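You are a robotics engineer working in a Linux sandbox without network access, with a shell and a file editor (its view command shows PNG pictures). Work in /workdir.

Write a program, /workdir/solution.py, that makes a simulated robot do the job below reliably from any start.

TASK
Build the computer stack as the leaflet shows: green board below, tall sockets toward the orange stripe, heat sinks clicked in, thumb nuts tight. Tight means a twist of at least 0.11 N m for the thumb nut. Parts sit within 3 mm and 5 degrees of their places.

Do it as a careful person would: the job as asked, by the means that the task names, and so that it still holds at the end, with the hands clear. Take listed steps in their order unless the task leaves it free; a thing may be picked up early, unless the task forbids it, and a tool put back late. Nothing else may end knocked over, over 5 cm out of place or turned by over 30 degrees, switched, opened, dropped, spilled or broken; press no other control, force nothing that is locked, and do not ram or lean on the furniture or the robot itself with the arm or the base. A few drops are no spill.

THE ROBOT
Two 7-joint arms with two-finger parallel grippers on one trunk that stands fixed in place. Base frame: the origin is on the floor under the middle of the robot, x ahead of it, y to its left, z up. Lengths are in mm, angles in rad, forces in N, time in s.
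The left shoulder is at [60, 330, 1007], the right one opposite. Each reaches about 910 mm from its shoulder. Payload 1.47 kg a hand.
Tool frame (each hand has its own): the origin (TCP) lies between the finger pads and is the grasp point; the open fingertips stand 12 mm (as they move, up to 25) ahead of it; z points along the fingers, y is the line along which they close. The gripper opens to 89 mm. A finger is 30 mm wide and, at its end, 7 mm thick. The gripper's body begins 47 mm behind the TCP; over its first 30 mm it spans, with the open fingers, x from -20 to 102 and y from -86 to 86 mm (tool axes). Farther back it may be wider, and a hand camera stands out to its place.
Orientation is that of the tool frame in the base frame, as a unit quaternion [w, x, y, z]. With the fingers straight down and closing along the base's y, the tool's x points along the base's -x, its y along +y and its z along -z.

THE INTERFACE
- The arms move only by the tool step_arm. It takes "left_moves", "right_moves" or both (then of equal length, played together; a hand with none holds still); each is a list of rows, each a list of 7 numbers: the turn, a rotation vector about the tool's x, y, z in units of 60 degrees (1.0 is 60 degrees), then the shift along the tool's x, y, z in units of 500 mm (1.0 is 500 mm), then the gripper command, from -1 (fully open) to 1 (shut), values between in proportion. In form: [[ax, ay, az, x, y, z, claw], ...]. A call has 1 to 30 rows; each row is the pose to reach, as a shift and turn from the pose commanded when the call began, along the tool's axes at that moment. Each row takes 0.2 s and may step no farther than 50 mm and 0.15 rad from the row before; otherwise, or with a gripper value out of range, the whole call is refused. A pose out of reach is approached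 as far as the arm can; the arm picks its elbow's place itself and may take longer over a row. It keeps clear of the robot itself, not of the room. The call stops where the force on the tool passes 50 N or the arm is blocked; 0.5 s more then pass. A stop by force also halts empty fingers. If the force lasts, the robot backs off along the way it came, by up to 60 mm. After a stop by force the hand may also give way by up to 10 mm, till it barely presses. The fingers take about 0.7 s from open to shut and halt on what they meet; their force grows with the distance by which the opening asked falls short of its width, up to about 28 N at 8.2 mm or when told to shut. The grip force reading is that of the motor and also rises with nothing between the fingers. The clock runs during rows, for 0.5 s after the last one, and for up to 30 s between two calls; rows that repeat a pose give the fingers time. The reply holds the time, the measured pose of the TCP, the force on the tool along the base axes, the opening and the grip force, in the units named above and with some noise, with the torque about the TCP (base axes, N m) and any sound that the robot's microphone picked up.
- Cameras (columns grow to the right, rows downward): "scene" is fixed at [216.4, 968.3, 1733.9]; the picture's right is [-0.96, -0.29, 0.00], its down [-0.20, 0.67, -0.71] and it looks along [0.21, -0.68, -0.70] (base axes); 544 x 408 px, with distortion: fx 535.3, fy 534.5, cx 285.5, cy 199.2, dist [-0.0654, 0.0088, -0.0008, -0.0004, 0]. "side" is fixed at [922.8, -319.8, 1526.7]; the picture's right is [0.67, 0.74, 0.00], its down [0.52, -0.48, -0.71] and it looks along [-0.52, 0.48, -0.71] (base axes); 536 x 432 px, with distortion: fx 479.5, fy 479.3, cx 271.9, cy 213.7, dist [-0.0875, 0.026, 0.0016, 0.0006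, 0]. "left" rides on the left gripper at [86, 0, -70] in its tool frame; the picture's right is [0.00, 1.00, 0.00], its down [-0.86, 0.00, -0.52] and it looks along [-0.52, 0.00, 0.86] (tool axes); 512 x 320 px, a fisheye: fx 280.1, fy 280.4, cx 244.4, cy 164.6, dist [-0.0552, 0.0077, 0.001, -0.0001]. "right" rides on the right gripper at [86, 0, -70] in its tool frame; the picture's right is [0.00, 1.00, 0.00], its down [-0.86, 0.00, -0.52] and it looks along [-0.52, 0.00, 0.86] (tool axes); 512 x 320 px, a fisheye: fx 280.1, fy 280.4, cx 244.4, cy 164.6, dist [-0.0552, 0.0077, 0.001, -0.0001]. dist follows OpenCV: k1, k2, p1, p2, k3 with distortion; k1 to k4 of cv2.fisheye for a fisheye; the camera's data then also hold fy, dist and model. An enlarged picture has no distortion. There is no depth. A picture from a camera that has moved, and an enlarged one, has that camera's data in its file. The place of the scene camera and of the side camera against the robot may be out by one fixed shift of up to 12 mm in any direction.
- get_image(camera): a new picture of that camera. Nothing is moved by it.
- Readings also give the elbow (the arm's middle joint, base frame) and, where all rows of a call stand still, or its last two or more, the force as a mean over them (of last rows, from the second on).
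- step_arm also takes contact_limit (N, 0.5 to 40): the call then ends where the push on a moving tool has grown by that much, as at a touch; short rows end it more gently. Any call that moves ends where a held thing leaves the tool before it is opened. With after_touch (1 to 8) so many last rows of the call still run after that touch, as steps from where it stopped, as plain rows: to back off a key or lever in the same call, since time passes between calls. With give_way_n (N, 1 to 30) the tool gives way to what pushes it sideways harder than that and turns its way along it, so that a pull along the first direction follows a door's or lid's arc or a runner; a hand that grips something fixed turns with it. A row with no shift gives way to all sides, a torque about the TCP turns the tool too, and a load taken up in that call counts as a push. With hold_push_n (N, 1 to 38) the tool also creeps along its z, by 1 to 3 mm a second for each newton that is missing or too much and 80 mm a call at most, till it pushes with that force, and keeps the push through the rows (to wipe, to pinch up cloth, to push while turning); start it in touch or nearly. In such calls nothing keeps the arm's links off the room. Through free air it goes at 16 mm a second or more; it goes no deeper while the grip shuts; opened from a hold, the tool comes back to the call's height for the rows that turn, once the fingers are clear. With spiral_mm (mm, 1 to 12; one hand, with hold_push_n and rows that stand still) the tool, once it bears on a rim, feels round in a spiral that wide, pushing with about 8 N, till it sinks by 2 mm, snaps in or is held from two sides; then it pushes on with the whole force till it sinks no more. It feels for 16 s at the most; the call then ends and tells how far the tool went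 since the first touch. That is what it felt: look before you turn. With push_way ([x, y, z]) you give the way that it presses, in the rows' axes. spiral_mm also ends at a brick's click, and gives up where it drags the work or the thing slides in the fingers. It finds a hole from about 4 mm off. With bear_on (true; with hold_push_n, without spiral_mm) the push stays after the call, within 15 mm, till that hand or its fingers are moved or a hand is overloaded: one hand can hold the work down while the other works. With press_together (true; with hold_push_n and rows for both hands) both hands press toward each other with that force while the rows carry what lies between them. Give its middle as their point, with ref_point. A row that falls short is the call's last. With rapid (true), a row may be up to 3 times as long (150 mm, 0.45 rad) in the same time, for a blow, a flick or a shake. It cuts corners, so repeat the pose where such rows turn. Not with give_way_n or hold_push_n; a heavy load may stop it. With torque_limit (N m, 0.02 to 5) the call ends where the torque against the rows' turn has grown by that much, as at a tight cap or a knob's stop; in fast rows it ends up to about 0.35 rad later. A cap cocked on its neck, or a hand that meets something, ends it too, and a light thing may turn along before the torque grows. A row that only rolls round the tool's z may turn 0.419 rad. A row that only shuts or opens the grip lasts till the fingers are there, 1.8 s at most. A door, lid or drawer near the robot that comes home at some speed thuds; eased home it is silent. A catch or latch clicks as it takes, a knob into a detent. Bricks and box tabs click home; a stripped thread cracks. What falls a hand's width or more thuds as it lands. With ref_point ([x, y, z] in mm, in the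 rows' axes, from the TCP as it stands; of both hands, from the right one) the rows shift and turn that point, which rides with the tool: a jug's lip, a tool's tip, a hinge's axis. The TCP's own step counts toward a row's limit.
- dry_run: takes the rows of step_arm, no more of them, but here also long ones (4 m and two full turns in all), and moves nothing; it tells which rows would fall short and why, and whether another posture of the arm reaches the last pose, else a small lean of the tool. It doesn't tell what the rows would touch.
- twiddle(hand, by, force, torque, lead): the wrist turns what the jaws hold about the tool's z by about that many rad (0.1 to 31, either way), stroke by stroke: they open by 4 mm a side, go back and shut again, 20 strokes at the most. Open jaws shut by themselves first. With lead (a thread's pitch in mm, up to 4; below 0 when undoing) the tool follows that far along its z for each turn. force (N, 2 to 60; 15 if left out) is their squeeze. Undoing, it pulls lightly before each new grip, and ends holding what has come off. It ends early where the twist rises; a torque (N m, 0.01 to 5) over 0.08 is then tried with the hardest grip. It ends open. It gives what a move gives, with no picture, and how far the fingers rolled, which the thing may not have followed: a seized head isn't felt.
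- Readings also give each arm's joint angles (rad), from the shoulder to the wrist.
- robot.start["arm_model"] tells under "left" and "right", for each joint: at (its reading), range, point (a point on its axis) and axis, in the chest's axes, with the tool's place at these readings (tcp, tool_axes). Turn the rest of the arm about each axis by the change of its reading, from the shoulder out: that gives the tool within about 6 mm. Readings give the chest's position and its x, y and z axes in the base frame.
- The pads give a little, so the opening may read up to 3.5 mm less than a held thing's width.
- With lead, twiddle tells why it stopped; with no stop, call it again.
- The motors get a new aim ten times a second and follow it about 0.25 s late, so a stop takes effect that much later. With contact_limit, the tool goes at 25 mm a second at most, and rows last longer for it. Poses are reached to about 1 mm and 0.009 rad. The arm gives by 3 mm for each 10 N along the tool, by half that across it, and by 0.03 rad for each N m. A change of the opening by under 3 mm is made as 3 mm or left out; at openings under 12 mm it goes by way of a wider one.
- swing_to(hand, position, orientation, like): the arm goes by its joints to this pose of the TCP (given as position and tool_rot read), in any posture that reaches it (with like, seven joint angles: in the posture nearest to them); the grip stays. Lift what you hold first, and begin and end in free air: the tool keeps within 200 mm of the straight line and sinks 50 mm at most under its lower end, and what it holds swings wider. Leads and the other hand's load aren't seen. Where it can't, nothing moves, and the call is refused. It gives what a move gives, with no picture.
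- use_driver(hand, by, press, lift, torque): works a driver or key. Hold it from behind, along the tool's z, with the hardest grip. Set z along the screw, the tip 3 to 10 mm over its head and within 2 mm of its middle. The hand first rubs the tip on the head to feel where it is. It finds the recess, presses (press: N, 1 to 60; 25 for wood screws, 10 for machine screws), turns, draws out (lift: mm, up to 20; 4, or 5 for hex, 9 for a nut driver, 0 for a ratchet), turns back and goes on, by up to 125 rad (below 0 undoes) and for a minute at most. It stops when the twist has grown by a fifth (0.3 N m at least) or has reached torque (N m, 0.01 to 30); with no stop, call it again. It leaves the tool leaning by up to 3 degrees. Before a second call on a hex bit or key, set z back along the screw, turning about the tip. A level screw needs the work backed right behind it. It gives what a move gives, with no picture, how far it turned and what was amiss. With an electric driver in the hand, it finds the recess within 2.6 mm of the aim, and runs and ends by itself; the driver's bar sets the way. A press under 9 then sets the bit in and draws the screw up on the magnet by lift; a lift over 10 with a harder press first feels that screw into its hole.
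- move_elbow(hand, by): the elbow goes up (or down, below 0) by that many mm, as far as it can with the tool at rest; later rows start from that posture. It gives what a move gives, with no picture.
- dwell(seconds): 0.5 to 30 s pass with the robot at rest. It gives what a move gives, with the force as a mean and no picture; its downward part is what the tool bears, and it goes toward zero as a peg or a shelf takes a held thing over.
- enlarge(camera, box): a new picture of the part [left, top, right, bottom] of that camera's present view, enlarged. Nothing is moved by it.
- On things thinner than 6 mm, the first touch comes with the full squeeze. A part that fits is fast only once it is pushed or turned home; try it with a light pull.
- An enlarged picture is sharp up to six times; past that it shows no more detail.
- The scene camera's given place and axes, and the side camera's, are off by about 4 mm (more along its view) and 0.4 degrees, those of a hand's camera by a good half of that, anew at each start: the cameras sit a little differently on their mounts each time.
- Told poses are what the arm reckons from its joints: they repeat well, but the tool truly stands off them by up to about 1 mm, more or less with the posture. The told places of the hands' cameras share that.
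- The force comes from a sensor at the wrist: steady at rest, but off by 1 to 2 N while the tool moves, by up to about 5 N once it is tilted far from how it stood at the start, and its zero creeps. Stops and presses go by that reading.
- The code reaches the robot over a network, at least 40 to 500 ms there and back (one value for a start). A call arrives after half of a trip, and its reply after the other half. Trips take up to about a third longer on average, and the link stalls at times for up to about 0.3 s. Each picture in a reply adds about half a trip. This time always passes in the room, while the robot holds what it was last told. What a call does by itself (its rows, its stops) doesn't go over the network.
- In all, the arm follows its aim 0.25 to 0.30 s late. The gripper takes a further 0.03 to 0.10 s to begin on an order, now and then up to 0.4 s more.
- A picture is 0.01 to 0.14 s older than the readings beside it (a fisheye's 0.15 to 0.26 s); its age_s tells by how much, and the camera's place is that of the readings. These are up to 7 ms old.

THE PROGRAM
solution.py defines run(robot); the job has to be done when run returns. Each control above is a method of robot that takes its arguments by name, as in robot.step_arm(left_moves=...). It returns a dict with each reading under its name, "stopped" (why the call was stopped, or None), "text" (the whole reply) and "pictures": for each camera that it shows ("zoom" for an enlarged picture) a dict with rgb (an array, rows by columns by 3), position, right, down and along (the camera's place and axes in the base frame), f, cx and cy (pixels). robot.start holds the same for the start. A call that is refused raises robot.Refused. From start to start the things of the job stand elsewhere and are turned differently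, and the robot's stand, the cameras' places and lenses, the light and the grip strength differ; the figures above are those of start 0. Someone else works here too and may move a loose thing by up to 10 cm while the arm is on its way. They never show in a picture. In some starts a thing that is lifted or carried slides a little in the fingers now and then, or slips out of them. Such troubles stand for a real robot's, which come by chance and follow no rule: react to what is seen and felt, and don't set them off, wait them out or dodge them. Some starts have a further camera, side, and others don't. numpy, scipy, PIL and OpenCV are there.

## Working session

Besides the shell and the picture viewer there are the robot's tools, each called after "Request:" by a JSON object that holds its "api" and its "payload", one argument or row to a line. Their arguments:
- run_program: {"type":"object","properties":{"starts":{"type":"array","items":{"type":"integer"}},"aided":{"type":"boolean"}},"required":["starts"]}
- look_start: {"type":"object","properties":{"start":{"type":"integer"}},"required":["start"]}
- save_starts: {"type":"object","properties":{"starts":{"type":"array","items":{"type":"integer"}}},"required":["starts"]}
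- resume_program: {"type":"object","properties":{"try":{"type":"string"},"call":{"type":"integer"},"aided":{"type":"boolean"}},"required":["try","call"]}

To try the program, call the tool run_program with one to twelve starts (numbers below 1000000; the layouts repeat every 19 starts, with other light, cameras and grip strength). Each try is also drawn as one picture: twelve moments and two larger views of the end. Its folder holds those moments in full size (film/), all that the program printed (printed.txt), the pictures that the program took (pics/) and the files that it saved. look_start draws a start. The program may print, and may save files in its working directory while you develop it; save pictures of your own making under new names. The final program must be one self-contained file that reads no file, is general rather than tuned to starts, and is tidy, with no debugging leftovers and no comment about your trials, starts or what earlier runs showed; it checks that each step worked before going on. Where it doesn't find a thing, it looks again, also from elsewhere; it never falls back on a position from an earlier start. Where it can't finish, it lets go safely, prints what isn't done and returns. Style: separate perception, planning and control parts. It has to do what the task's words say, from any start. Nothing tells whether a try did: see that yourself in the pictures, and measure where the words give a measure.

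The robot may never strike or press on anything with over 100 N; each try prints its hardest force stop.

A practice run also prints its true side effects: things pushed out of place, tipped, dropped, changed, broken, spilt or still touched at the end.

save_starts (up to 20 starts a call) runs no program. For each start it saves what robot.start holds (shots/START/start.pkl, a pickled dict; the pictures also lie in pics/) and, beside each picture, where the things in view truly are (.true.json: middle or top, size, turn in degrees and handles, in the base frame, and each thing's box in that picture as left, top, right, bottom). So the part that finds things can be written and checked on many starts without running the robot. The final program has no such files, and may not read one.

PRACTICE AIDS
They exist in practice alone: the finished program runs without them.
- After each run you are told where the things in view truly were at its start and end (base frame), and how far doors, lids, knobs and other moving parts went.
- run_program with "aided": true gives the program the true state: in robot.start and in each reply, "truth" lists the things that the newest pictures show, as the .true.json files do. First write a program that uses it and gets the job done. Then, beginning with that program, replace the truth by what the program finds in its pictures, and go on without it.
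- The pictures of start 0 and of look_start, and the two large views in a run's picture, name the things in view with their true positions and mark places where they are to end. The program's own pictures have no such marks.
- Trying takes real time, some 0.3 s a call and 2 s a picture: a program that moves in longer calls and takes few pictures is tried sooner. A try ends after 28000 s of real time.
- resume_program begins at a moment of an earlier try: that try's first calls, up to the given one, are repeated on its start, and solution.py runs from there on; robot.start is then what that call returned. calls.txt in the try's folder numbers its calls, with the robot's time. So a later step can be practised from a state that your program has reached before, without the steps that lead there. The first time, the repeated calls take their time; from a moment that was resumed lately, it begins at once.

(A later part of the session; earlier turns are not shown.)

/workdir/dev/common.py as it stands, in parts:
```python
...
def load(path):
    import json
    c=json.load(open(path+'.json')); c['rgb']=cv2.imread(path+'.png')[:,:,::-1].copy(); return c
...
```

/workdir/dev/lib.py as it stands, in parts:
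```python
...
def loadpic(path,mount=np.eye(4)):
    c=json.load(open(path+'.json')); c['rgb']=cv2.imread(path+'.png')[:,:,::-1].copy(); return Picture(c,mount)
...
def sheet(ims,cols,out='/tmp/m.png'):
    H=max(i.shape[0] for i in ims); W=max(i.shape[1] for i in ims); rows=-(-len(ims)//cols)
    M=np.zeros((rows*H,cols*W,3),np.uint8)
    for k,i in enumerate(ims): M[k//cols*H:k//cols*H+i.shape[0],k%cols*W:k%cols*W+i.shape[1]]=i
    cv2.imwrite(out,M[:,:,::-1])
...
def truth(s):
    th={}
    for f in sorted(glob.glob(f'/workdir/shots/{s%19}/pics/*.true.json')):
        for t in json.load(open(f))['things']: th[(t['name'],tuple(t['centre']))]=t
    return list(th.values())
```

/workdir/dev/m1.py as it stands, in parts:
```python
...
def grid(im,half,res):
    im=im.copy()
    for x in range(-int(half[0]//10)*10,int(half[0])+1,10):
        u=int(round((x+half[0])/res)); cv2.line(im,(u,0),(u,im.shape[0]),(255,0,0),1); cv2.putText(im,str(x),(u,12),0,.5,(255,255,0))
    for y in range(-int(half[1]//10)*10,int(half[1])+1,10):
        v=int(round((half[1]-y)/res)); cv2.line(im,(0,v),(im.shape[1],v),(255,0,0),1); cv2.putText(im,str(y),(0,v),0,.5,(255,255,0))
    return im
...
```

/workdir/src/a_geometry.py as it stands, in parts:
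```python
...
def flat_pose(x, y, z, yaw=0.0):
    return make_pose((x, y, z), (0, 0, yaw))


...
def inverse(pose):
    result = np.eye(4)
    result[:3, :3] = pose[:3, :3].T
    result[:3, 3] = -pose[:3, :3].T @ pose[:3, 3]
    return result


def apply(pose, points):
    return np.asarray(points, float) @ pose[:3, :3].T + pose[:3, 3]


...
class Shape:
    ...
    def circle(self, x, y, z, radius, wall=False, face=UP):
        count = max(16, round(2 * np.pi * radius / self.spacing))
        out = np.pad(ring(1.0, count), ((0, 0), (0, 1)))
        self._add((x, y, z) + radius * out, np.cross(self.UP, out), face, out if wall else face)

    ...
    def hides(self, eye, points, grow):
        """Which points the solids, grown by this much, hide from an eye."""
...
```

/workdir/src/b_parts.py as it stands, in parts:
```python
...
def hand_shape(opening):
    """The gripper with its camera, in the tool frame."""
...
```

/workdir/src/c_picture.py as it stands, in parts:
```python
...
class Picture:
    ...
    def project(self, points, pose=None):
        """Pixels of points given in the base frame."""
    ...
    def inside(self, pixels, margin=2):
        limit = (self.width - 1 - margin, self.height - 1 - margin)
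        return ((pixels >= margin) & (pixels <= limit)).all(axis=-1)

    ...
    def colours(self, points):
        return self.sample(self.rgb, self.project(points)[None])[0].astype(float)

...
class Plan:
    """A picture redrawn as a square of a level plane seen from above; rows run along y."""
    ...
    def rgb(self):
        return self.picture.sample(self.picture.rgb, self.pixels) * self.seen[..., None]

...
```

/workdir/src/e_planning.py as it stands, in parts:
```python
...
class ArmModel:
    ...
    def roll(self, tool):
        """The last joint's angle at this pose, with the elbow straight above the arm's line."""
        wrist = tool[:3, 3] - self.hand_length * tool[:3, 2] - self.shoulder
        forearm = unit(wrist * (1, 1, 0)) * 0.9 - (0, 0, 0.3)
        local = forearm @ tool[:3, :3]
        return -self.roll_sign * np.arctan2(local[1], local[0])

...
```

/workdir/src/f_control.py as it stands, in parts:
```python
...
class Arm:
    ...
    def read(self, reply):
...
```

View /tmp/m.png

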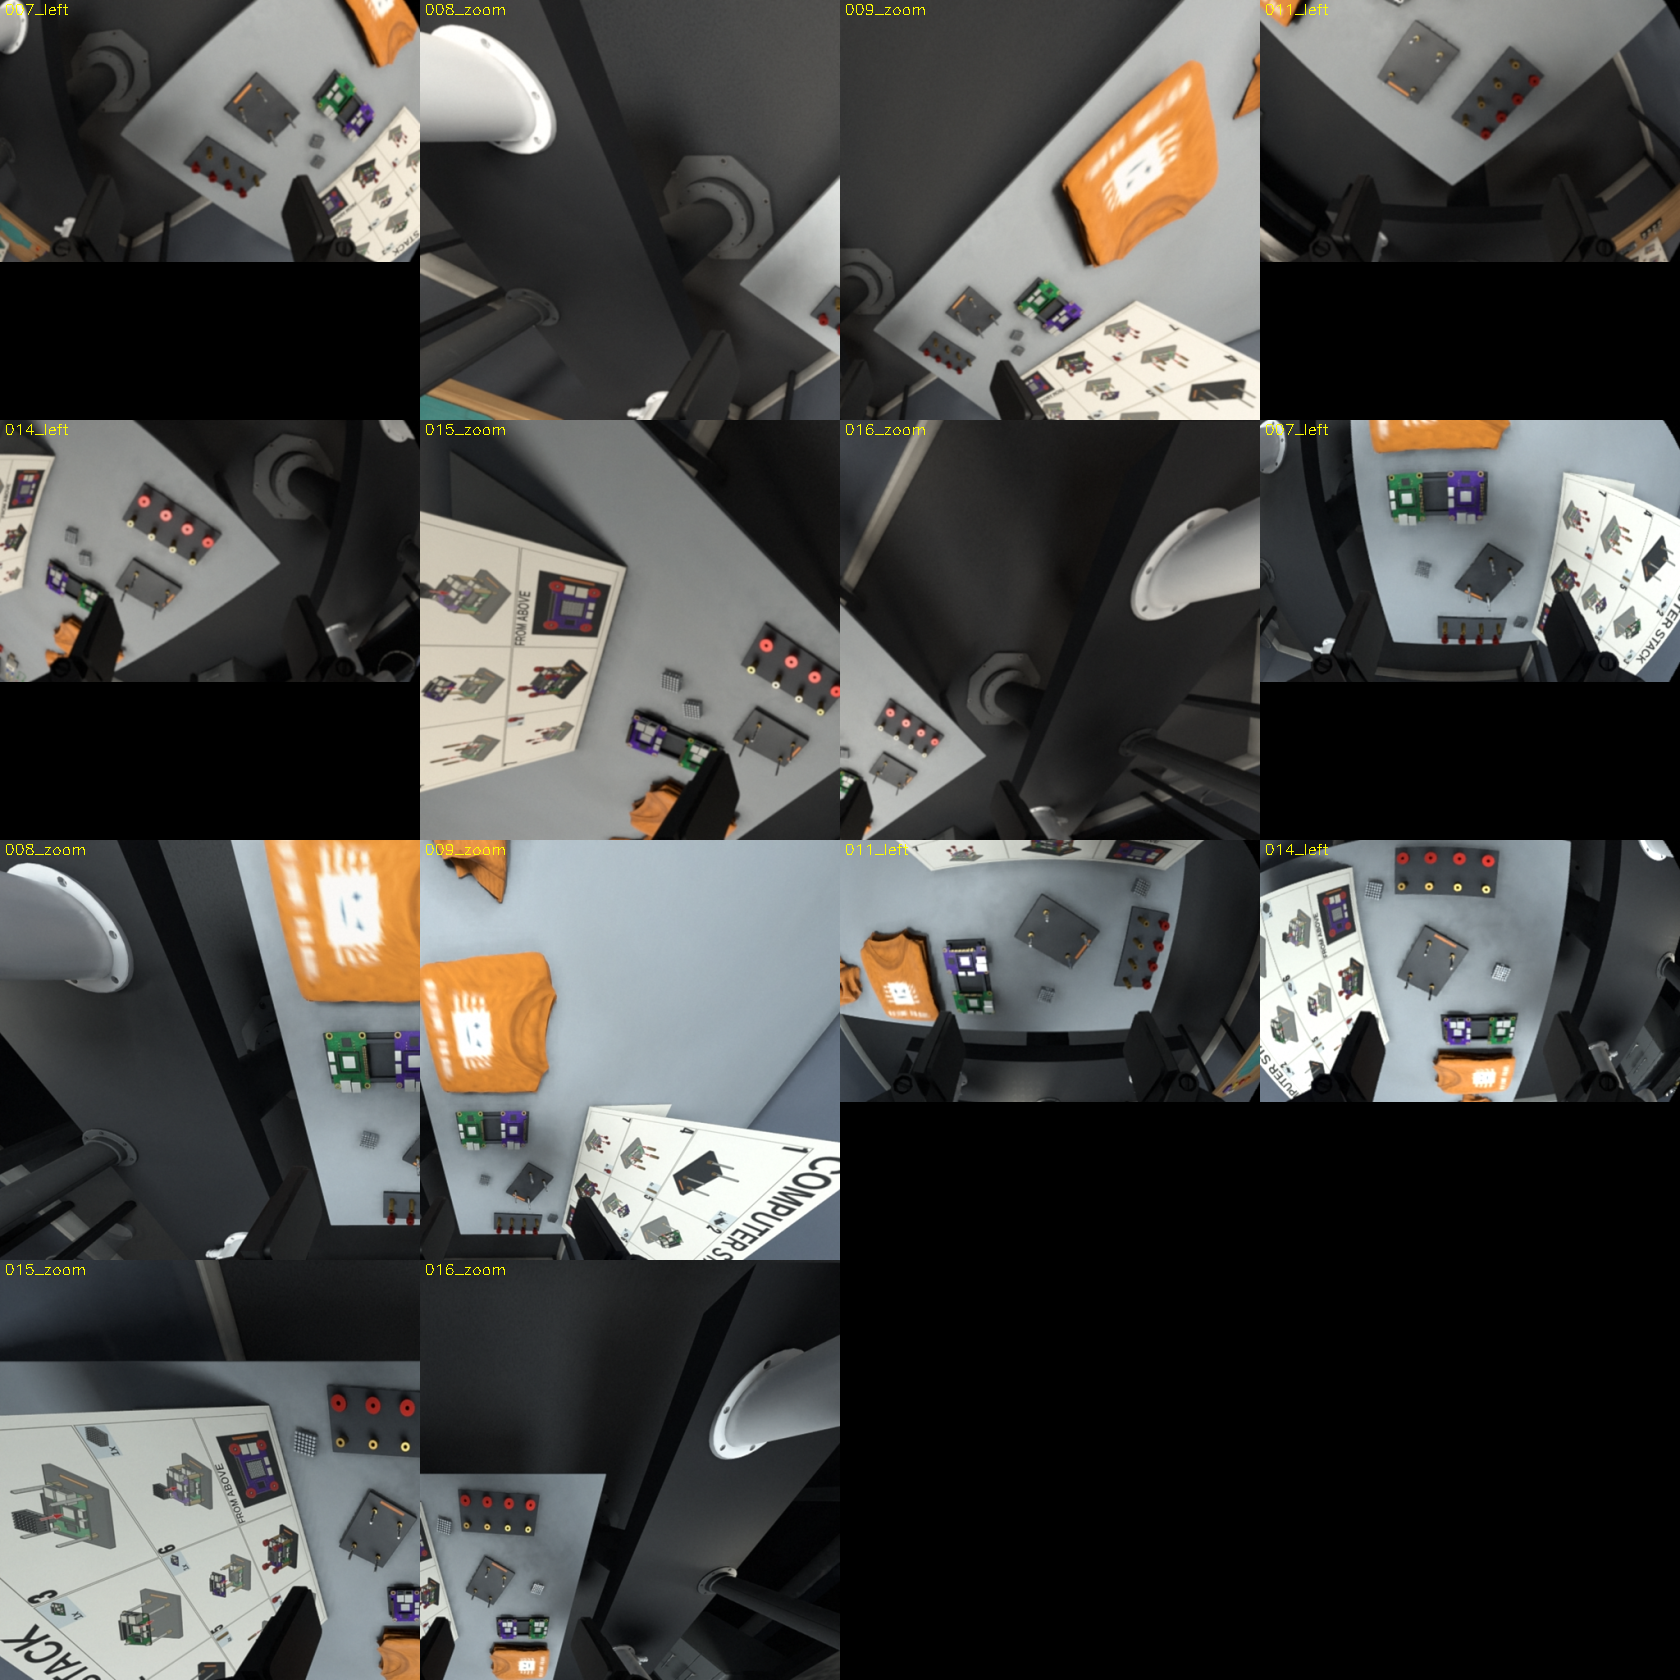

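Request:
{"api": "run_program", "payload": {
  "starts": [29,30,31,32,33,34,35,36,37],
  "aided": true
}}

```text
start 29: the program ran to its end; ended at 26 s after 13 calls; force stops 0; side effects: none; picture: runs/009_start29/film.png
truly, at the start (base frame, mm): stack base middle [535.0, 43.0, 772.0], turned -128.0 degrees; green circuit board middle [586.0, 186.0, 765.0], turned -126.0 degrees; purple circuit board middle [667.0, 127.0, 765.0], turned -126.0 degrees; brass sleeve middle [392.0, 33.0, 763.0], turned -132.0 degrees; brass sleeve middle [424.0, 3.0, 763.0], turned -132.0 degrees; brass sleeve middle [456.0, -27.0, 763.0], turned -132.0 degrees; brass sleeve middle [489.0, -56.0, 763.0], turned -132.0 degrees; heat sink middle [516.0, -133.0, 748.0], turned 42.0 degrees; heat sink middle [569.0, -81.0, 748.0], turned -160.0 degrees; thumb nut middle [360.0, -1.0, 760.0], turned 48.0 degrees; thumb nut middle [393.0, -31.0, 760.0], turned 48.0 degrees; thumb nut middle [425.0, -61.0, 760.0], turned 48.0 degrees; thumb nut middle [458.0, -90.0, 760.0], turned 48.0 degrees; peg holder middle [425.0, -29.0, 748.0], turned -132.0 degrees; board rest middle [627.0, 157.0, 748.0], turned -126.0 degrees; stack leaflet middle [776.0, -80.0, 873.0], turned -135.0 degrees
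truly, at the end (base frame, mm): stack base middle [535.0, 43.0, 772.0], turned -128.0 degrees; green circuit board middle [586.0, 186.0, 765.0], turned -126.0 degrees; purple circuit board middle [667.0, 127.0, 765.0], turned -126.0 degrees; brass sleeve middle [392.0, 33.0, 763.0], turned -132.0 degrees; brass sleeve middle [424.0, 3.0, 763.0], turned -132.0 degrees; brass sleeve middle [456.0, -27.0, 763.0], turned -132.0 degrees; brass sleeve middle [489.0, -56.0, 763.0], turned -132.0 degrees; heat sink middle [516.0, -133.0, 748.0], turned 42.0 degrees; heat sink middle [569.0, -81.0, 748.0], turned -160.0 degrees; thumb nut middle [360.0, -1.0, 760.0], turned 48.0 degrees; thumb nut middle [393.0, -31.0, 760.0], turned 48.0 degrees; thumb nut middle [425.0, -61.0, 760.0], turned 48.0 degrees; thumb nut middle [458.0, -90.0, 760.0], turned 48.0 degrees; peg holder middle [425.0, -29.0, 748.0], turned -132.0 degrees; stack leaflet middle [776.0, -80.0, 873.0], turned -135.0 degrees; board rest middle [627.0, 157.0, 748.0], turned -126.0 degrees

start 30: the program ran to its end; ended at 27 s after 13 calls; force stops 0; side effects: none; picture: runs/009_start30/film.png
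truly, at the start (base frame, mm): stack base middle [387.0, 100.0, 772.0], turned 88.0 degrees; green circuit board middle [296.0, 252.0, 765.0], turned -92.0 degrees; purple circuit board middle [396.0, 249.0, 765.0], turned -92.0 degrees; brass sleeve middle [348.0, -57.0, 763.0], turned -87.0 degrees; brass sleeve middle [392.0, -55.0, 763.0], turned -87.0 degrees; brass sleeve middle [436.0, -52.0, 763.0], turned -87.0 degrees; brass sleeve middle [480.0, -50.0, 763.0], turned -87.0 degrees; heat sink middle [497.0, 89.0, 748.0], turned 177.0 degrees; heat sink middle [553.0, -9.0, 748.0], turned 74.0 degrees; thumb nut middle [351.0, -103.0, 760.0], turned 93.0 degrees; thumb nut middle [395.0, -101.0, 760.0], turned 93.0 degrees; thumb nut middle [439.0, -98.0, 760.0], turned 93.0 degrees; thumb nut middle [483.0, -95.0, 760.0], turned 93.0 degrees; peg holder middle [415.0, -76.0, 748.0], turned -87.0 degrees; board rest middle [346.0, 251.0, 748.0], turned -92.0 degrees; folded orange t-shirt middle [395.0, 445.0, 771.0], turned -89.0 degrees
truly, at the end (base frame, mm): stack base middle [387.0, 100.0, 772.0], turned 88.0 degrees; green circuit board middle [296.0, 252.0, 765.0], turned -92.0 degrees; purple circuit board middle [396.0, 249.0, 765.0], turned -92.0 degrees; brass sleeve middle [348.0, -57.0, 763.0], turned -87.0 degrees; brass sleeve middle [392.0, -55.0, 763.0], turned -87.0 degrees; brass sleeve middle [436.0, -52.0, 763.0], turned -87.0 degrees; brass sleeve middle [480.0, -50.0, 763.0], turned -87.0 degrees; heat sink middle [497.0, 89.0, 748.0], turned 177.0 degrees; heat sink middle [553.0, -9.0, 748.0], turned 74.0 degrees; thumb nut middle [351.0, -103.0, 760.0], turned 93.0 degrees; thumb nut middle [395.0, -101.0, 760.0], turned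 93.0 degrees; thumb nut middle [439.0, -98.0, 760.0], turned 93.0 degrees; thumb nut middle [483.0, -95.0, 760.0], turned 93.0 degrees; peg holder middle [415.0, -76.0, 748.0], turned -87.0 degrees; stack leaflet middle [746.0, 114.0, 873.0], turned -89.0 degrees

start 31: the program ran to its end; ended at 26 s after 13 calls; force stops 0; side effects: none; picture: runs/009_start31/film.png
truly, at the start (base frame, mm): stack base middle [522.0, 56.0, 772.0], turned -96.0 degrees; green circuit board middle [590.0, 198.0, 765.0], turned -139.0 degrees; purple circuit board middle [656.0, 123.0, 765.0], turned -139.0 degrees; brass sleeve middle [377.0, 26.0, 763.0], turned -154.0 degrees; brass sleeve middle [396.0, -14.0, 763.0], turned -154.0 degrees; brass sleeve middle [416.0, -53.0, 763.0], turned -154.0 degrees; brass sleeve middle [435.0, -93.0, 763.0], turned -154.0 degrees; heat sink middle [686.0, -52.0, 748.0], turned -128.0 degrees; heat sink middle [623.0, -95.0, 748.0], turned -91.0 degrees; thumb nut middle [335.0, 6.0, 760.0], turned 26.0 degrees; thumb nut middle [355.0, -34.0, 760.0], turned 26.0 degrees; thumb nut middle [374.0, -73.0, 760.0], turned 26.0 degrees; thumb nut middle [394.0, -113.0, 760.0], turned 26.0 degrees; peg holder middle [385.0, -44.0, 748.0], turned -154.0 degrees; board rest middle [623.0, 161.0, 748.0], turned -139.0 degrees; folded orange t-shirt middle [771.0, 283.0, 771.0], turned -134.0 degrees
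truly, at the end (base frame, mm): stack base middle [522.0, 56.0, 772.0], turned -96.0 degrees; green circuit board middle [590.0, 198.0, 765.0], turned -139.0 degrees; purple circuit board middle [656.0, 123.0, 765.0], turned -139.0 degrees; brass sleeve middle [377.0, 26.0, 763.0], turned -154.0 degrees; brass sleeve middle [396.0, -14.0, 763.0], turned -154.0 degrees; brass sleeve middle [416.0, -53.0, 763.0], turned -154.0 degrees; brass sleeve middle [435.0, -93.0, 763.0], turned -154.0 degrees; heat sink middle [686.0, -52.0, 748.0], turned -128.0 degrees; heat sink middle [623.0, -95.0, 748.0], turned -91.0 degrees; thumb nut middle [335.0, 6.0, 760.0], turned 26.0 degrees; thumb nut middle [355.0, -34.0, 760.0], turned 26.0 degrees; thumb nut middle [374.0, -73.0, 760.0], turned 26.0 degrees; thumb nut middle [394.0, -113.0, 760.0], turned 26.0 degrees; peg holder middle [385.0, -44.0, 748.0], turned -154.0 degrees; board rest middle [623.0, 161.0, 748.0], turned -139.0 degrees

start 32: the program ran to its end; ended at 26 s after 13 calls; force stops 0; side effects: none; picture: runs/009_start32/film.png
truly, at the start (base frame, mm): stack base middle [430.0, 59.0, 772.0], turned -134.0 degrees; green circuit board middle [409.0, 210.0, 765.0], turned -96.0 degrees; purple circuit board middle [509.0, 200.0, 765.0], turned -96.0 degrees; brass sleeve middle [401.0, -64.0, 763.0], turned -93.0 degrees; brass sleeve middle [445.0, -66.0, 763.0], turned -93.0 degrees; brass sleeve middle [489.0, -68.0, 763.0], turned -93.0 degrees; brass sleeve middle [533.0, -70.0, 763.0], turned -93.0 degrees; heat sink middle [613.0, 102.0, 748.0], turned 37.0 degrees; heat sink middle [626.0, -160.0, 748.0], turned 65.0 degrees; thumb nut middle [399.0, -110.0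, 760.0], turned 87.0 degrees; thumb nut middle [443.0, -112.0, 760.0], turned 87.0 degrees; thumb nut middle [487.0, -114.0, 760.0], turned 87.0 degrees; thumb nut middle [531.0, -116.0, 760.0], turned 87.0 degrees; board rest middle [459.0, 205.0, 748.0], turned -96.0 degrees; peg holder middle [466.0, -90.0, 748.0], turned -93.0 degrees; folded orange t-shirt middle [445.0, 395.0, 771.0], turned -89.0 degrees
truly, at the end (base frame, mm): stack base middle [430.0, 59.0, 772.0], turned -134.0 degrees; green circuit board middle [409.0, 210.0, 765.0], turned -96.0 degrees; purple circuit board middle [509.0, 200.0, 765.0], turned -96.0 degrees; brass sleeve middle [401.0, -64.0, 763.0], turned -93.0 degrees; brass sleeve middle [445.0, -66.0, 763.0], turned -93.0 degrees; brass sleeve middle [489.0, -68.0, 763.0], turned -93.0 degrees; brass sleeve middle [533.0, -70.0, 763.0], turned -93.0 degrees; heat sink middle [613.0, 102.0, 748.0], turned 37.0 degrees; heat sink middle [626.0, -160.0, 748.0], turned 65.0 degrees; thumb nut middle [399.0, -110.0, 760.0], turned 87.0 degrees; thumb nut middle [443.0, -112.0, 760.0], turned 87.0 degrees; thumb nut middle [487.0, -114.0, 760.0], turned 87.0 degrees; thumb nut middle [531.0, -116.0, 760.0], turned 87.0 degrees; peg holder middle [466.0, -90.0, 748.0], turned -93.0 degrees

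start 33: the program ran to its end; ended at 31 s after 13 calls; force stops 0; side effects: none; picture: runs/009_start33/film.png
truly, at the start (base frame, mm): stack base middle [374.0, 101.0, 772.0], turned 35.0 degrees; green circuit board middle [338.0, 245.0, 765.0], turned -81.0 degrees; purple circuit board middle [437.0, 261.0, 765.0], turned -81.0 degrees; brass sleeve middle [313.0, -26.0, 763.0], turned -99.0 degrees; brass sleeve middle [356.0, -32.0, 763.0], turned -99.0 degrees; brass sleeve middle [400.0, -39.0, 763.0], turned -99.0 degrees; brass sleeve middle [443.0, -45.0, 763.0], turned -99.0 degrees; heat sink middle [513.0, 42.0, 748.0], turned 101.0 degrees; heat sink middle [570.0, 75.0, 748.0], turned -162.0 degrees; thumb nut middle [306.0, -71.0, 760.0], turned 81.0 degrees; thumb nut middle [349.0, -78.0, 760.0], turned 81.0 degrees; thumb nut middle [393.0, -84.0, 760.0], turned 81.0 degrees; thumb nut middle [436.0, -91.0, 760.0], turned 81.0 degrees; board rest middle [387.0, 254.0, 748.0], turned -81.0 degrees; peg holder middle [374.0, -58.0, 748.0], turned -99.0 degrees; folded orange t-shirt middle [395.0, 445.0, 771.0], turned -89.0 degrees
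truly, at the end (base frame, mm): stack base middle [374.0, 101.0, 772.0], turned 35.0 degrees; green circuit board middle [338.0, 245.0, 765.0], turned -81.0 degrees; purple circuit board middle [437.0, 261.0, 765.0], turned -81.0 degrees; brass sleeve middle [313.0, -26.0, 763.0], turned -99.0 degrees; brass sleeve middle [356.0, -32.0, 763.0], turned -99.0 degrees; brass sleeve middle [400.0, -39.0, 763.0], turned -99.0 degrees; brass sleeve middle [443.0, -45.0, 763.0], turned -99.0 degrees; heat sink middle [513.0, 42.0, 748.0], turned 101.0 degrees; heat sink middle [570.0, 75.0, 748.0], turned -162.0 degrees; thumb nut middle [306.0, -71.0, 760.0], turned 81.0 degrees; thumb nut middle [349.0, -78.0, 760.0], turned 81.0 degrees; thumb nut middle [393.0, -84.0, 760.0], turned 81.0 degrees; thumb nut middle [436.0, -91.0, 760.0], turned 81.0 degrees; peg holder middle [374.0, -58.0, 748.0], turned -99.0 degrees

start 34: the program ran to its end; ended at 30 s after 13 calls; force stops 0; side effects: none; picture: runs/009_start34/film.png
truly, at the start (base frame, mm): stack base middle [557.0, 140.0, 772.0], turned 145.0 degrees; green circuit board middle [433.0, 300.0, 765.0], turned -89.0 degrees; purple circuit board middle [533.0, 301.0, 765.0], turned -89.0 degrees; brass sleeve middle [388.0, -7.0, 763.0], turned -87.0 degrees; brass sleeve middle [432.0, -5.0, 763.0], turned -87.0 degrees; brass sleeve middle [476.0, -2.0, 763.0], turned -87.0 degrees; brass sleeve middle [520.0, 0.0, 763.0], turned -87.0 degrees; heat sink middle [611.0, 278.0, 748.0], turned 127.0 degrees; heat sink middle [328.0, 2.0, 748.0], turned 108.0 degrees; thumb nut middle [391.0, -53.0, 760.0], turned 93.0 degrees; thumb nut middle [435.0, -51.0, 760.0], turned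 93.0 degrees; thumb nut middle [479.0, -48.0, 760.0], turned 93.0 degrees; thumb nut middle [523.0, -45.0, 760.0], turned 93.0 degrees; board rest middle [483.0, 301.0, 748.0], turned -89.0 degrees; folded orange t-shirt middle [445.0, 495.0, 771.0], turned -89.0 degrees; folded orange t-shirt middle [455.0, 499.0, 750.0], turned -91.0 degrees
truly, at the end (base frame, mm): stack base middle [557.0, 140.0, 772.0], turned 145.0 degrees; green circuit board middle [433.0, 300.0, 765.0], turned -89.0 degrees; purple circuit board middle [533.0, 301.0, 765.0], turned -89.0 degrees; brass sleeve middle [388.0, -7.0, 763.0], turned -87.0 degrees; brass sleeve middle [432.0, -5.0, 763.0], turned -87.0 degrees; brass sleeve middle [476.0, -2.0, 763.0], turned -87.0 degrees; brass sleeve middle [520.0, 0.0, 763.0], turned -87.0 degrees; heat sink middle [611.0, 278.0, 748.0], turned 127.0 degrees; heat sink middle [328.0, 2.0, 748.0], turned 108.0 degrees; thumb nut middle [391.0, -53.0, 760.0], turned 93.0 degrees; thumb nut middle [435.0, -51.0, 760.0], turned 93.0 degrees; thumb nut middle [479.0, -48.0, 760.0], turned 93.0 degrees; thumb nut middle [523.0, -45.0, 760.0], turned 93.0 degrees; peg holder middle [456.0, -26.0, 748.0], turned -87.0 degrees

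start 35: the program ran to its end; ended at 25 s after 13 calls; force stops 0; side effects: none; picture: runs/009_start35/film.png
truly, at the start (base frame, mm): stack base middle [343.0, 111.0, 772.0], turned -90.0 degrees; green circuit board middle [313.0, 234.0, 765.0], turned -88.0 degrees; purple circuit board middle [413.0, 238.0, 765.0], turned -88.0 degrees; brass sleeve middle [372.0, -26.0, 763.0], turned -75.0 degrees; brass sleeve middle [414.0, -14.0, 763.0], turned -75.0 degrees; brass sleeve middle [457.0, -3.0, 763.0], turned -75.0 degrees; brass sleeve middle [500.0, 8.0, 763.0], turned -75.0 degrees; heat sink middle [523.0, 107.0, 748.0], turned -136.0 degrees; heat sink middle [603.0, -1.0, 748.0], turned 69.0 degrees; thumb nut middle [384.0, -70.0, 760.0], turned 105.0 degrees; thumb nut middle [426.0, -59.0, 760.0], turned 105.0 degrees; thumb nut middle [469.0, -48.0, 760.0], turned 105.0 degrees; thumb nut middle [511.0, -37.0, 760.0], turned 105.0 degrees; board rest middle [363.0, 236.0, 748.0], turned -88.0 degrees; peg holder middle [442.0, -31.0, 748.0], turned -75.0 degrees; folded orange t-shirt middle [345.0, 445.0, 771.0], turned -89.0 degrees
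truly, at the end (base frame, mm): stack base middle [343.0, 111.0, 772.0], turned -90.0 degrees; green circuit board middle [313.0, 234.0, 765.0], turned -88.0 degrees; purple circuit board middle [413.0, 238.0, 765.0], turned -88.0 degrees; brass sleeve middle [372.0, -26.0, 763.0], turned -75.0 degrees; brass sleeve middle [414.0, -14.0, 763.0], turned -75.0 degrees; brass sleeve middle [457.0, -3.0, 763.0], turned -75.0 degrees; brass sleeve middle [500.0, 8.0, 763.0], turned -75.0 degrees; heat sink middle [523.0, 107.0, 748.0], turned -136.0 degrees; heat sink middle [603.0, -1.0, 748.0], turned 69.0 degrees; thumb nut middle [384.0, -70.0, 760.0], turned 105.0 degrees; thumb nut middle [426.0, -59.0, 760.0], turned 105.0 degrees; thumb nut middle [469.0, -48.0, 760.0], turned 105.0 degrees; thumb nut middle [511.0, -37.0, 760.0], turned 105.0 degrees; peg holder middle [442.0, -31.0, 748.0], turned -75.0 degrees; stack leaflet middle [760.0, 103.0, 873.0], turned -84.0 degrees

start 36: the program ran to its end; ended at 28 s after 13 calls; force stops 0; side effects: none; picture: runs/009_start36/film.png
truly, at the start (base frame, mm): stack base middle [437.0, 42.0, 772.0], turned 74.0 degrees; green circuit board middle [366.0, 205.0, 765.0], turned -92.0 degrees; purple circuit board middle [466.0, 201.0, 765.0], turned -92.0 degrees; brass sleeve middle [421.0, -82.0, 763.0], turned -89.0 degrees; brass sleeve middle [465.0, -81.0, 763.0], turned -89.0 degrees; brass sleeve middle [509.0, -81.0, 763.0], turned -89.0 degrees; brass sleeve middle [553.0, -80.0, 763.0], turned -89.0 degrees; heat sink middle [614.0, -97.0, 748.0], turned -128.0 degrees; heat sink middle [600.0, -18.0, 748.0], turned -118.0 degrees; thumb nut middle [421.0, -128.0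, 760.0], turned 91.0 degrees; thumb nut middle [465.0, -127.0, 760.0], turned 91.0 degrees; thumb nut middle [509.0, -127.0, 760.0], turned 91.0 degrees; thumb nut middle [553.0, -126.0, 760.0], turned 91.0 degrees; board rest middle [416.0, 204.0, 748.0], turned -92.0 degrees; peg holder middle [487.0, -104.0, 748.0], turned -89.0 degrees; folded orange t-shirt middle [445.0, 395.0, 771.0], turned -89.0 degrees
truly, at the end (base frame, mm): stack base middle [437.0, 42.0, 772.0], turned 74.0 degrees; green circuit board middle [366.0, 205.0, 765.0], turned -92.0 degrees; purple circuit board middle [466.0, 201.0, 765.0], turned -92.0 degrees; brass sleeve middle [421.0, -82.0, 763.0], turned -89.0 degrees; brass sleeve middle [465.0, -81.0, 763.0], turned -89.0 degrees; brass sleeve middle [509.0, -81.0, 763.0], turned -89.0 degrees; brass sleeve middle [553.0, -80.0, 763.0], turned -89.0 degrees; heat sink middle [614.0, -97.0, 748.0], turned -128.0 degrees; heat sink middle [600.0, -18.0, 748.0], turned -118.0 degrees; thumb nut middle [421.0, -128.0, 760.0], turned 91.0 degrees; thumb nut middle [465.0, -127.0, 760.0], turned 91.0 degrees; thumb nut middle [509.0, -127.0, 760.0], turned 91.0 degrees; thumb nut middle [553.0, -126.0, 760.0], turned 91.0 degrees; peg holder middle [487.0, -104.0, 748.0], turned -89.0 degrees

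start 37: the program ran to its end; ended at 29 s after 13 calls; force stops 0; side effects: none; picture: runs/009_start37/film.png
truly, at the start (base frame, mm): stack base middle [575.0, 61.0, 772.0], turned 122.0 degrees; green circuit board middle [341.0, 165.0, 765.0], turned -84.0 degrees; purple circuit board middle [441.0, 176.0, 765.0], turned -84.0 degrees; brass sleeve middle [280.0, -86.0, 763.0], turned -97.0 degrees; brass sleeve middle [324.0, -92.0, 763.0], turned -97.0 degrees; brass sleeve middle [368.0, -97.0, 763.0], turned -97.0 degrees; brass sleeve middle [411.0, -102.0, 763.0], turned -97.0 degrees; heat sink middle [345.0, 32.0, 748.0], turned 113.0 degrees; heat sink middle [461.0, -13.0, 748.0], turned -122.0 degrees; thumb nut middle [275.0, -132.0, 760.0], turned 83.0 degrees; thumb nut middle [319.0, -137.0, 760.0], turned 83.0 degrees; thumb nut middle [362.0, -142.0, 760.0], turned 83.0 degrees; thumb nut middle [406.0, -147.0, 760.0], turned 83.0 degrees; board rest middle [391.0, 171.0, 748.0], turned -84.0 degrees; peg holder middle [343.0, -117.0, 748.0], turned -97.0 degrees; stack leaflet middle [810.0, 63.0, 873.0], turned -83.0 degrees
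truly, at the end (base frame, mm): stack base middle [575.0, 61.0, 772.0], turned 122.0 degrees; green circuit board middle [341.0, 165.0, 765.0], turned -84.0 degrees; purple circuit board middle [441.0, 176.0, 765.0], turned -84.0 degrees; brass sleeve middle [280.0, -86.0, 763.0], turned -97.0 degrees; brass sleeve middle [324.0, -92.0, 763.0], turned -97.0 degrees; brass sleeve middle [368.0, -97.0, 763.0], turned -97.0 degrees; brass sleeve middle [411.0, -102.0, 763.0], turned -97.0 degrees; heat sink middle [345.0, 32.0, 748.0], turned 113.0 degrees; heat sink middle [461.0, -13.0, 748.0], turned -122.0 degrees; thumb nut middle [275.0, -132.0, 760.0], turned 83.0 degrees; thumb nut middle [319.0, -137.0, 760.0], turned 83.0 degrees; thumb nut middle [362.0, -142.0, 760.0], turned 83.0 degrees; thumb nut middle [406.0, -147.0, 760.0], turned 83.0 degrees; peg holder middle [343.0, -117.0, 748.0], turned -97.0 degrees; board rest middle [391.0, 171.0, 748.0], turned -84.0 degrees; stack leaflet middle [810.0, 63.0, 873.0], turned -83.0 degrees
```

```bash
cd /workdir
cat > dev/sv.py <<'E'
exec(open('/workdir/dev/lib.py').read())
def survey_set(s):
    d=glob.glob(f'/workdir/runs/00[89]_start{s+19}')[0]
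    T=pickle.load(open(d+'/truth.pkl','rb'))
    known={t['name'] for t in T}
    T+=[t for t in truth(s) if t['name'] not in known]
    pics=[loadpic(f[:-4]) for f in sorted(glob.glob(d+'/pics/*_left.png'))[1:]]
    return pics,T
st=pickle.load(open('/workdir/shots/0/start.pkl','rb'))
class Rb: start=st
A=Arm(Rb,'left')
def tool_of(p): return p.told@inverse(A.camera)
def tpose(t): return flat_pose(t['centre'][0],t['centre'][1],t['foot_top_z'][0],np.radians(t['yaw']))
E
cat > /tmp/t.py <<'E'
exec(open('/workdir/dev/sv.py').read())
ims=[]
for s in range(19):
    pics,T=survey_set(s)
    lf=[t for t in T if t['name']=='stack leaflet']
    if not lf: print(s,'none'); continue
    P=tpose(lf[0]); I=inverse(P)
    print(s,lf[0]['size'],[(t['name'][:6],np.round(apply(I,t['centre'])[:2]+(0,96.5)).astype(int).tolist()) for t in T if t['name'] in('stack base','heat sink','purple circuit board')])
    if s in (1,4,10,18,7,11):
        p=pics[0] if s in (1,4,10) else pics[2]
        im=cv2.resize(p.rgb,None,fx=1.2,fy=1.2,interpolation=cv2.INTER_CUBIC)
        c=np.array([(-210,-96.5,0),(210,-96.5,0),(210,40,265),(-210,40,265)])
        for a,b in zip(c,np.roll(c,1,0)):
            for u,v in (p.project(apply(P,a+np.linspace(0,1,30)[:,None]*(b-a)))+.5)*1.2-.5: cv2.circle(im,(int(u),int(v)),1,(255,0,255),-1)
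        ims.append(im)
sheet(ims,3)
print([ (t['size'],t['foot_top_z']) for t in T if 'shirt' in t['name']], [t['size'] for t in survey_set(1)[1] if 'shirt' in t['name']])
E
python /tmp/t.py
```

```text
0 [420.0, 193.0, 265.0] [('stack ', [96, -258]), ('purple', [-52, -221]), ('heat s', [202, -165]), ('heat s', [62, -55])]
1 [420.0, 193.0, 265.0] [('stack ', [11, -132]), ('purple', [-162, -179]), ('heat s', [-8, -266]), ('heat s', [161, -40])]
2 [420.0, 193.0, 265.0] [('stack ', [107, -175]), ('purple', [-40, -221]), ('heat s', [253, -87]), ('heat s', [303, -82])]
3 [420.0, 193.0, 265.0] [('stack ', [-1, -279]), ('purple', [-133, -225]), ('heat s', [49, -395]), ('heat s', [81, -186])]
4 [420.0, 193.0, 265.0] [('stack ', [-14, -226]), ('purple', [-150, -178]), ('heat s', [-123, -109]), ('heat s', [46, -133])]
5 [420.0, 193.0, 265.0] [('stack ', [-9, -212]), ('purple', [-156, -164]), ('heat s', [-39, -343]), ('heat s', [-26, -88])]
6 [420.0, 193.0, 265.0] [('stack ', [79, -307]), ('purple', [-115, -188]), ('heat s', [233, -158]), ('heat s', [-111, -96])]
7 [420.0, 193.0, 265.0] [('stack ', [-67, -216]), ('purple', [-217, -168]), ('heat s', [108, -174]), ('heat s', [-195, -76])]
8 [420.0, 193.0, 265.0] [('stack ', [76, -292]), ('purple', [-71, -230]), ('heat s', [8, -100]), ('heat s', [181, -106])]
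9 [420.0, 193.0, 265.0] [('stack ', [68, -313]), ('purple', [-65, -113]), ('heat s', [42, -161]), ('heat s', [75, -110])]
10 [420.0, 193.0, 265.0] [('stack ', [83, -161]), ('purple', [-69, -127]), ('heat s', [221, -50]), ('heat s', [147, -49])]
11 [420.0, 193.0, 265.0] [('stack ', [8, -263]), ('purple', [-141, -251]), ('heat s', [21, -153]), ('heat s', [120, -99])]
12 [420.0, 193.0, 265.0] [('stack ', [59, -289]), ('purple', [-74, -220]), ('heat s', [50, -93]), ('heat s', [122, -119])]
13 [420.0, 193.0, 265.0] [('stack ', [71, -289]), ('purple', [-79, -231]), ('heat s', [3, -114]), ('heat s', [261, -65])]
14 [420.0, 193.0, 265.0] [('stack ', [114, -327]), ('purple', [-56, -299]), ('heat s', [142, -179]), ('heat s', [98, -130])]
15 [420.0, 193.0, 265.0] [('stack ', [43, -150]), ('purple', [-116, -185]), ('heat s', [-98, -106]), ('heat s', [197, -369])]
16 [420.0, 193.0, 265.0] [('stack ', [-52, -317]), ('purple', [-171, -234]), ('heat s', [-29, -139]), ('heat s', [87, -71])]
17 [420.0, 193.0, 265.0] [('stack ', [85, -276]), ('purple', [-75, -259]), ('heat s', [212, -90]), ('heat s', [134, -110])]
18 [420.0, 193.0, 265.0] [('stack ', [-27, -137]), ('purple', [-157, -256]), ('heat s', [-26, -369]), ('heat s', [33, -259])]
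[([189.0, 229.0, 21.0], [761.0, 782.0]), ([189.0, 229.0, 21.0], [738.0, 762.0])] [[189.0, 229.0, 21.0], [189.0, 229.0, 21.0]]
```

View /tmp/m.png

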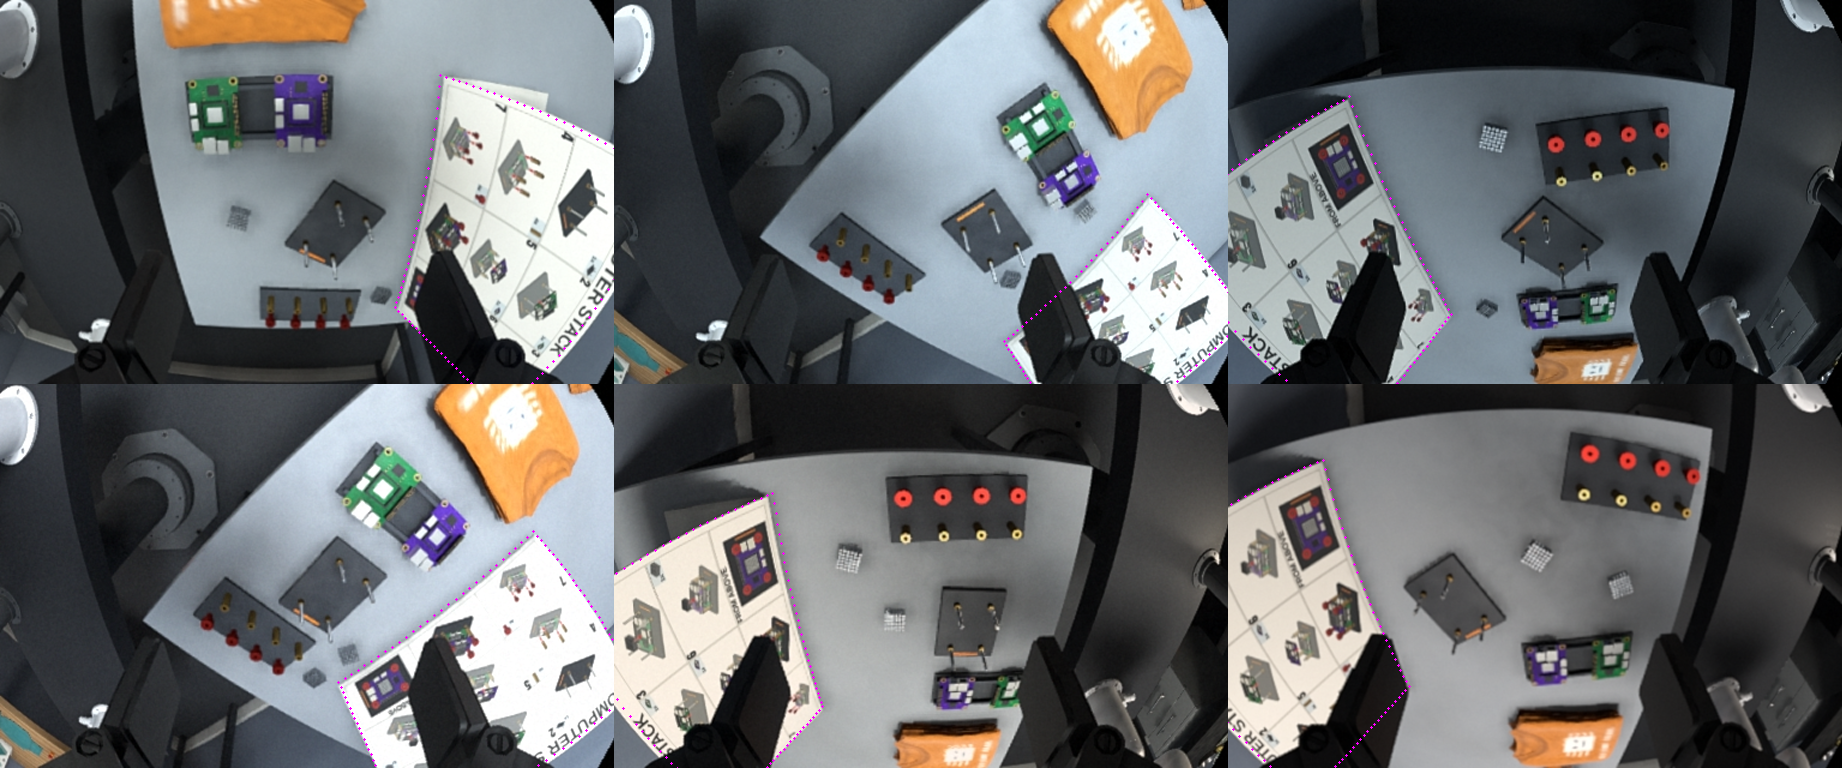

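```bash
cd /workdir; cat > /tmp/t.py <<'E'
exec(open('/workdir/dev/sv.py').read())
import matplotlib; matplotlib.use('Agg'); import matplotlib.pyplot as plt
D={}
for s in range(19):
    pics,T=survey_set(s)
    for p in pics:
        plan=Plan(p,(560,50),450,748,2.0); rgb=plan.rgb().astype(float)
        v=rgb.mean(2); sat=(rgb.max(2)-rgb.min(2))/(rgb.max(2)+1)
        m=plan.seen&(v>70)&(v<235)&(sat<0.3)&(cv2.blur(np.abs(cv2.Laplacian(v,cv2.CV_64F)),(9,9))<3)
        grey=np.median(rgb[m],0)
        hand=hand_shape(88.8); Ti=inverse(tool_of(p))
        def add(n,pts):
            pts=np.atleast_2d(pts); ok=p.inside(p.project(pts))&~hand.hides(apply(Ti,p.eye),apply(Ti,pts),3)
            if ok.any():
                c=p.colours(pts[ok]); l=np.log(c+8)-np.log(grey+8)
                for a in l: D.setdefault(n,[]).append((a[0]-a[1],a[1]-a[2],a.mean()))
        for t in T:
            P=tpose(t); n=t['name']
            if 'board' in n and 'rest' not in n: add(n,apply(P,[(-30,15,1.6),(-30,-15,1.6),(-20,0,1.6)]))
            elif n=='thumb nut': add(n,apply(P,[(0,0,19)]))
            elif n=='brass sleeve': add(n,apply(P,[(0,0,18)]))
            elif n=='stack base': add('stripe',apply(P,[(56,0,12)])); add('table',apply(P,[(75,0,0),(-75,0,0)]))
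            elif n=='stack leaflet': add(n,apply(P,[(x,-96.5+136.5*z/265,z) for x in(-190,-80,60) for z in (10,90,170)]))
            elif 'shirt' in n: add('shirt',apply(P,[(80,-90,15)]))
fig,ax=plt.subplots(1,2,figsize=(15,7))
for n,v in D.items():
    v=np.array(v); ax[0].scatter(v[:,0],v[:,1],s=6,label=n)
    if n in('table','stack leaflet'): ax[1].scatter(v[:,0]+v[:,1],v[:,2],s=6,label=n)
ax[0].legend(); ax[0].grid(); ax[1].grid(); ax[1].legend(); ax[1].set_xlim(-.3,.5); ax[1].set_ylim(-1,1); plt.tight_layout(); plt.savefig('/tmp/m.png',dpi=90)
E
python /tmp/t.py
```

```text
Traceback (most recent call last):
  File "/tmp/t.py", line 2, in <module>
    import matplotlib; matplotlib.use('Agg'); import matplotlib.pyplot as plt
    ^^^^^^^^^^^^^^^^^
ModuleNotFoundError: No module named 'matplotlib'
```

View /tmp/m.png

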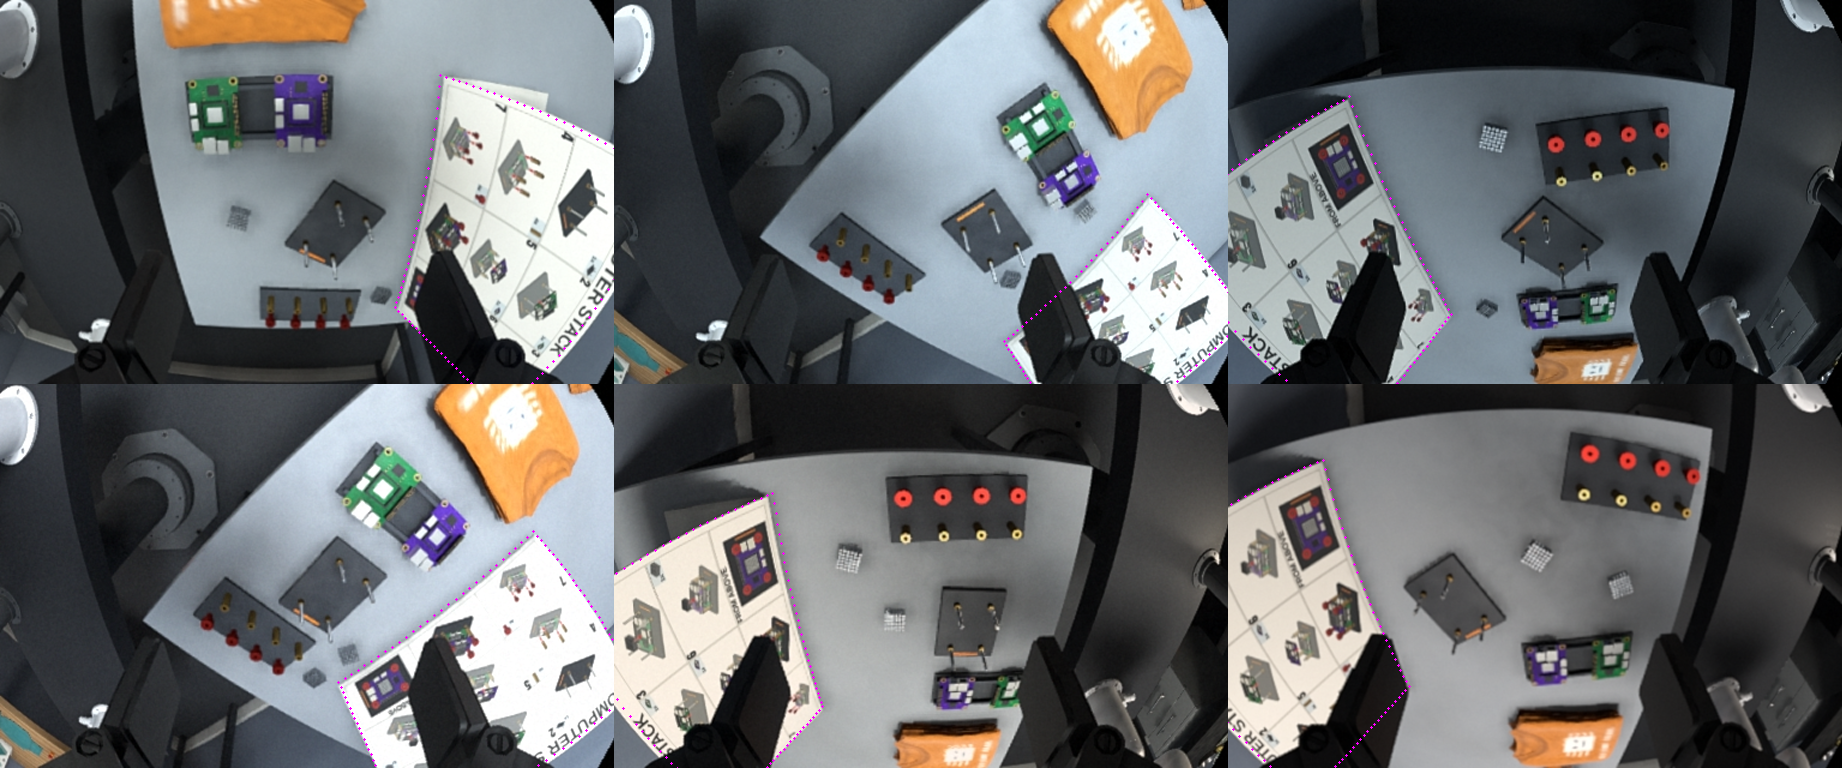

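```bash
cd /workdir; python - <<'E'
s=open('/tmp/t.py').read()
s=s.replace("import matplotlib; matplotlib.use('Agg'); import matplotlib.pyplot as plt\n","")
s=s[:s.index('fig,ax')]+'''
for n,v in D.items():
    v=np.array(v); q=[3,25,50,75,97]
    ang=np.degrees(np.arctan2(v[:,1],v[:,0])); 
    if 'green' in n: ang%=360
    print('%-22s'%n,'hue',np.percentile(ang,q).round(),'chroma',np.percentile(np.hypot(v[:,0],v[:,1]),q),'light',np.percentile(v[:,2],q),'warm',np.percentile(v[:,0]+v[:,1],q))
'''
exec(s)
E
```

```text
stripe                 hue [25. 36. 41. 45. 50.] chroma [0.22 0.4  0.52 0.58 0.7 ] light [-0.76 -0.48 -0.33 -0.2  -0.  ] warm [0.29 0.56 0.73 0.81 0.99]
table                  hue [-168.  -73.   19.   84.  155.] chroma [0.   0.01 0.01 0.02 0.08] light [-0.66 -0.38 -0.22 -0.05  0.11] warm [-0.02 -0.01  0.    0.01  0.1 ]
green circuit board    hue [134. 144. 147. 150. 154.] chroma [0.18 0.6  0.77 0.97 1.15] light [-1.73 -0.82 -0.65 -0.46  0.37] warm [-0.5  -0.34 -0.22 -0.14  0.01]
purple circuit board   hue [-72. -67. -64. -63.  16.] chroma [0.09 0.46 0.79 0.98 1.22] light [-1.4  -0.67 -0.53 -0.37  0.51] warm [-0.53 -0.46 -0.38 -0.25  0.09]
brass sleeve           hue [63. 66. 69. 72. 77.] chroma [0.23 0.47 0.57 0.63 0.95] light [-1.82 -1.37 -1.09 -0.73  0.09] warm [0.28 0.61 0.74 0.82 1.19]
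thumb nut              hue [ 3.  7.  8.  9. 12.] chroma [0.93 1.24 1.33 1.46 2.06] light [-2.03 -1.56 -1.37 -1.03 -0.36] warm [1.04 1.39 1.49 1.66 2.27]
stack leaflet          hue [26. 48. 53. 57. 66.] chroma [0.06 0.08 0.09 0.09 0.15] light [-0.11  0.19  0.26  0.34  0.54] warm [0.08 0.11 0.12 0.13 0.21]
shirt                  hue [27. 53. 55. 56. 61.] chroma [0.62 0.78 0.84 0.91 1.2 ] light [-2.49 -0.6  -0.31 -0.22 -0.08] warm [0.86 1.09 1.17 1.26 1.68]
```

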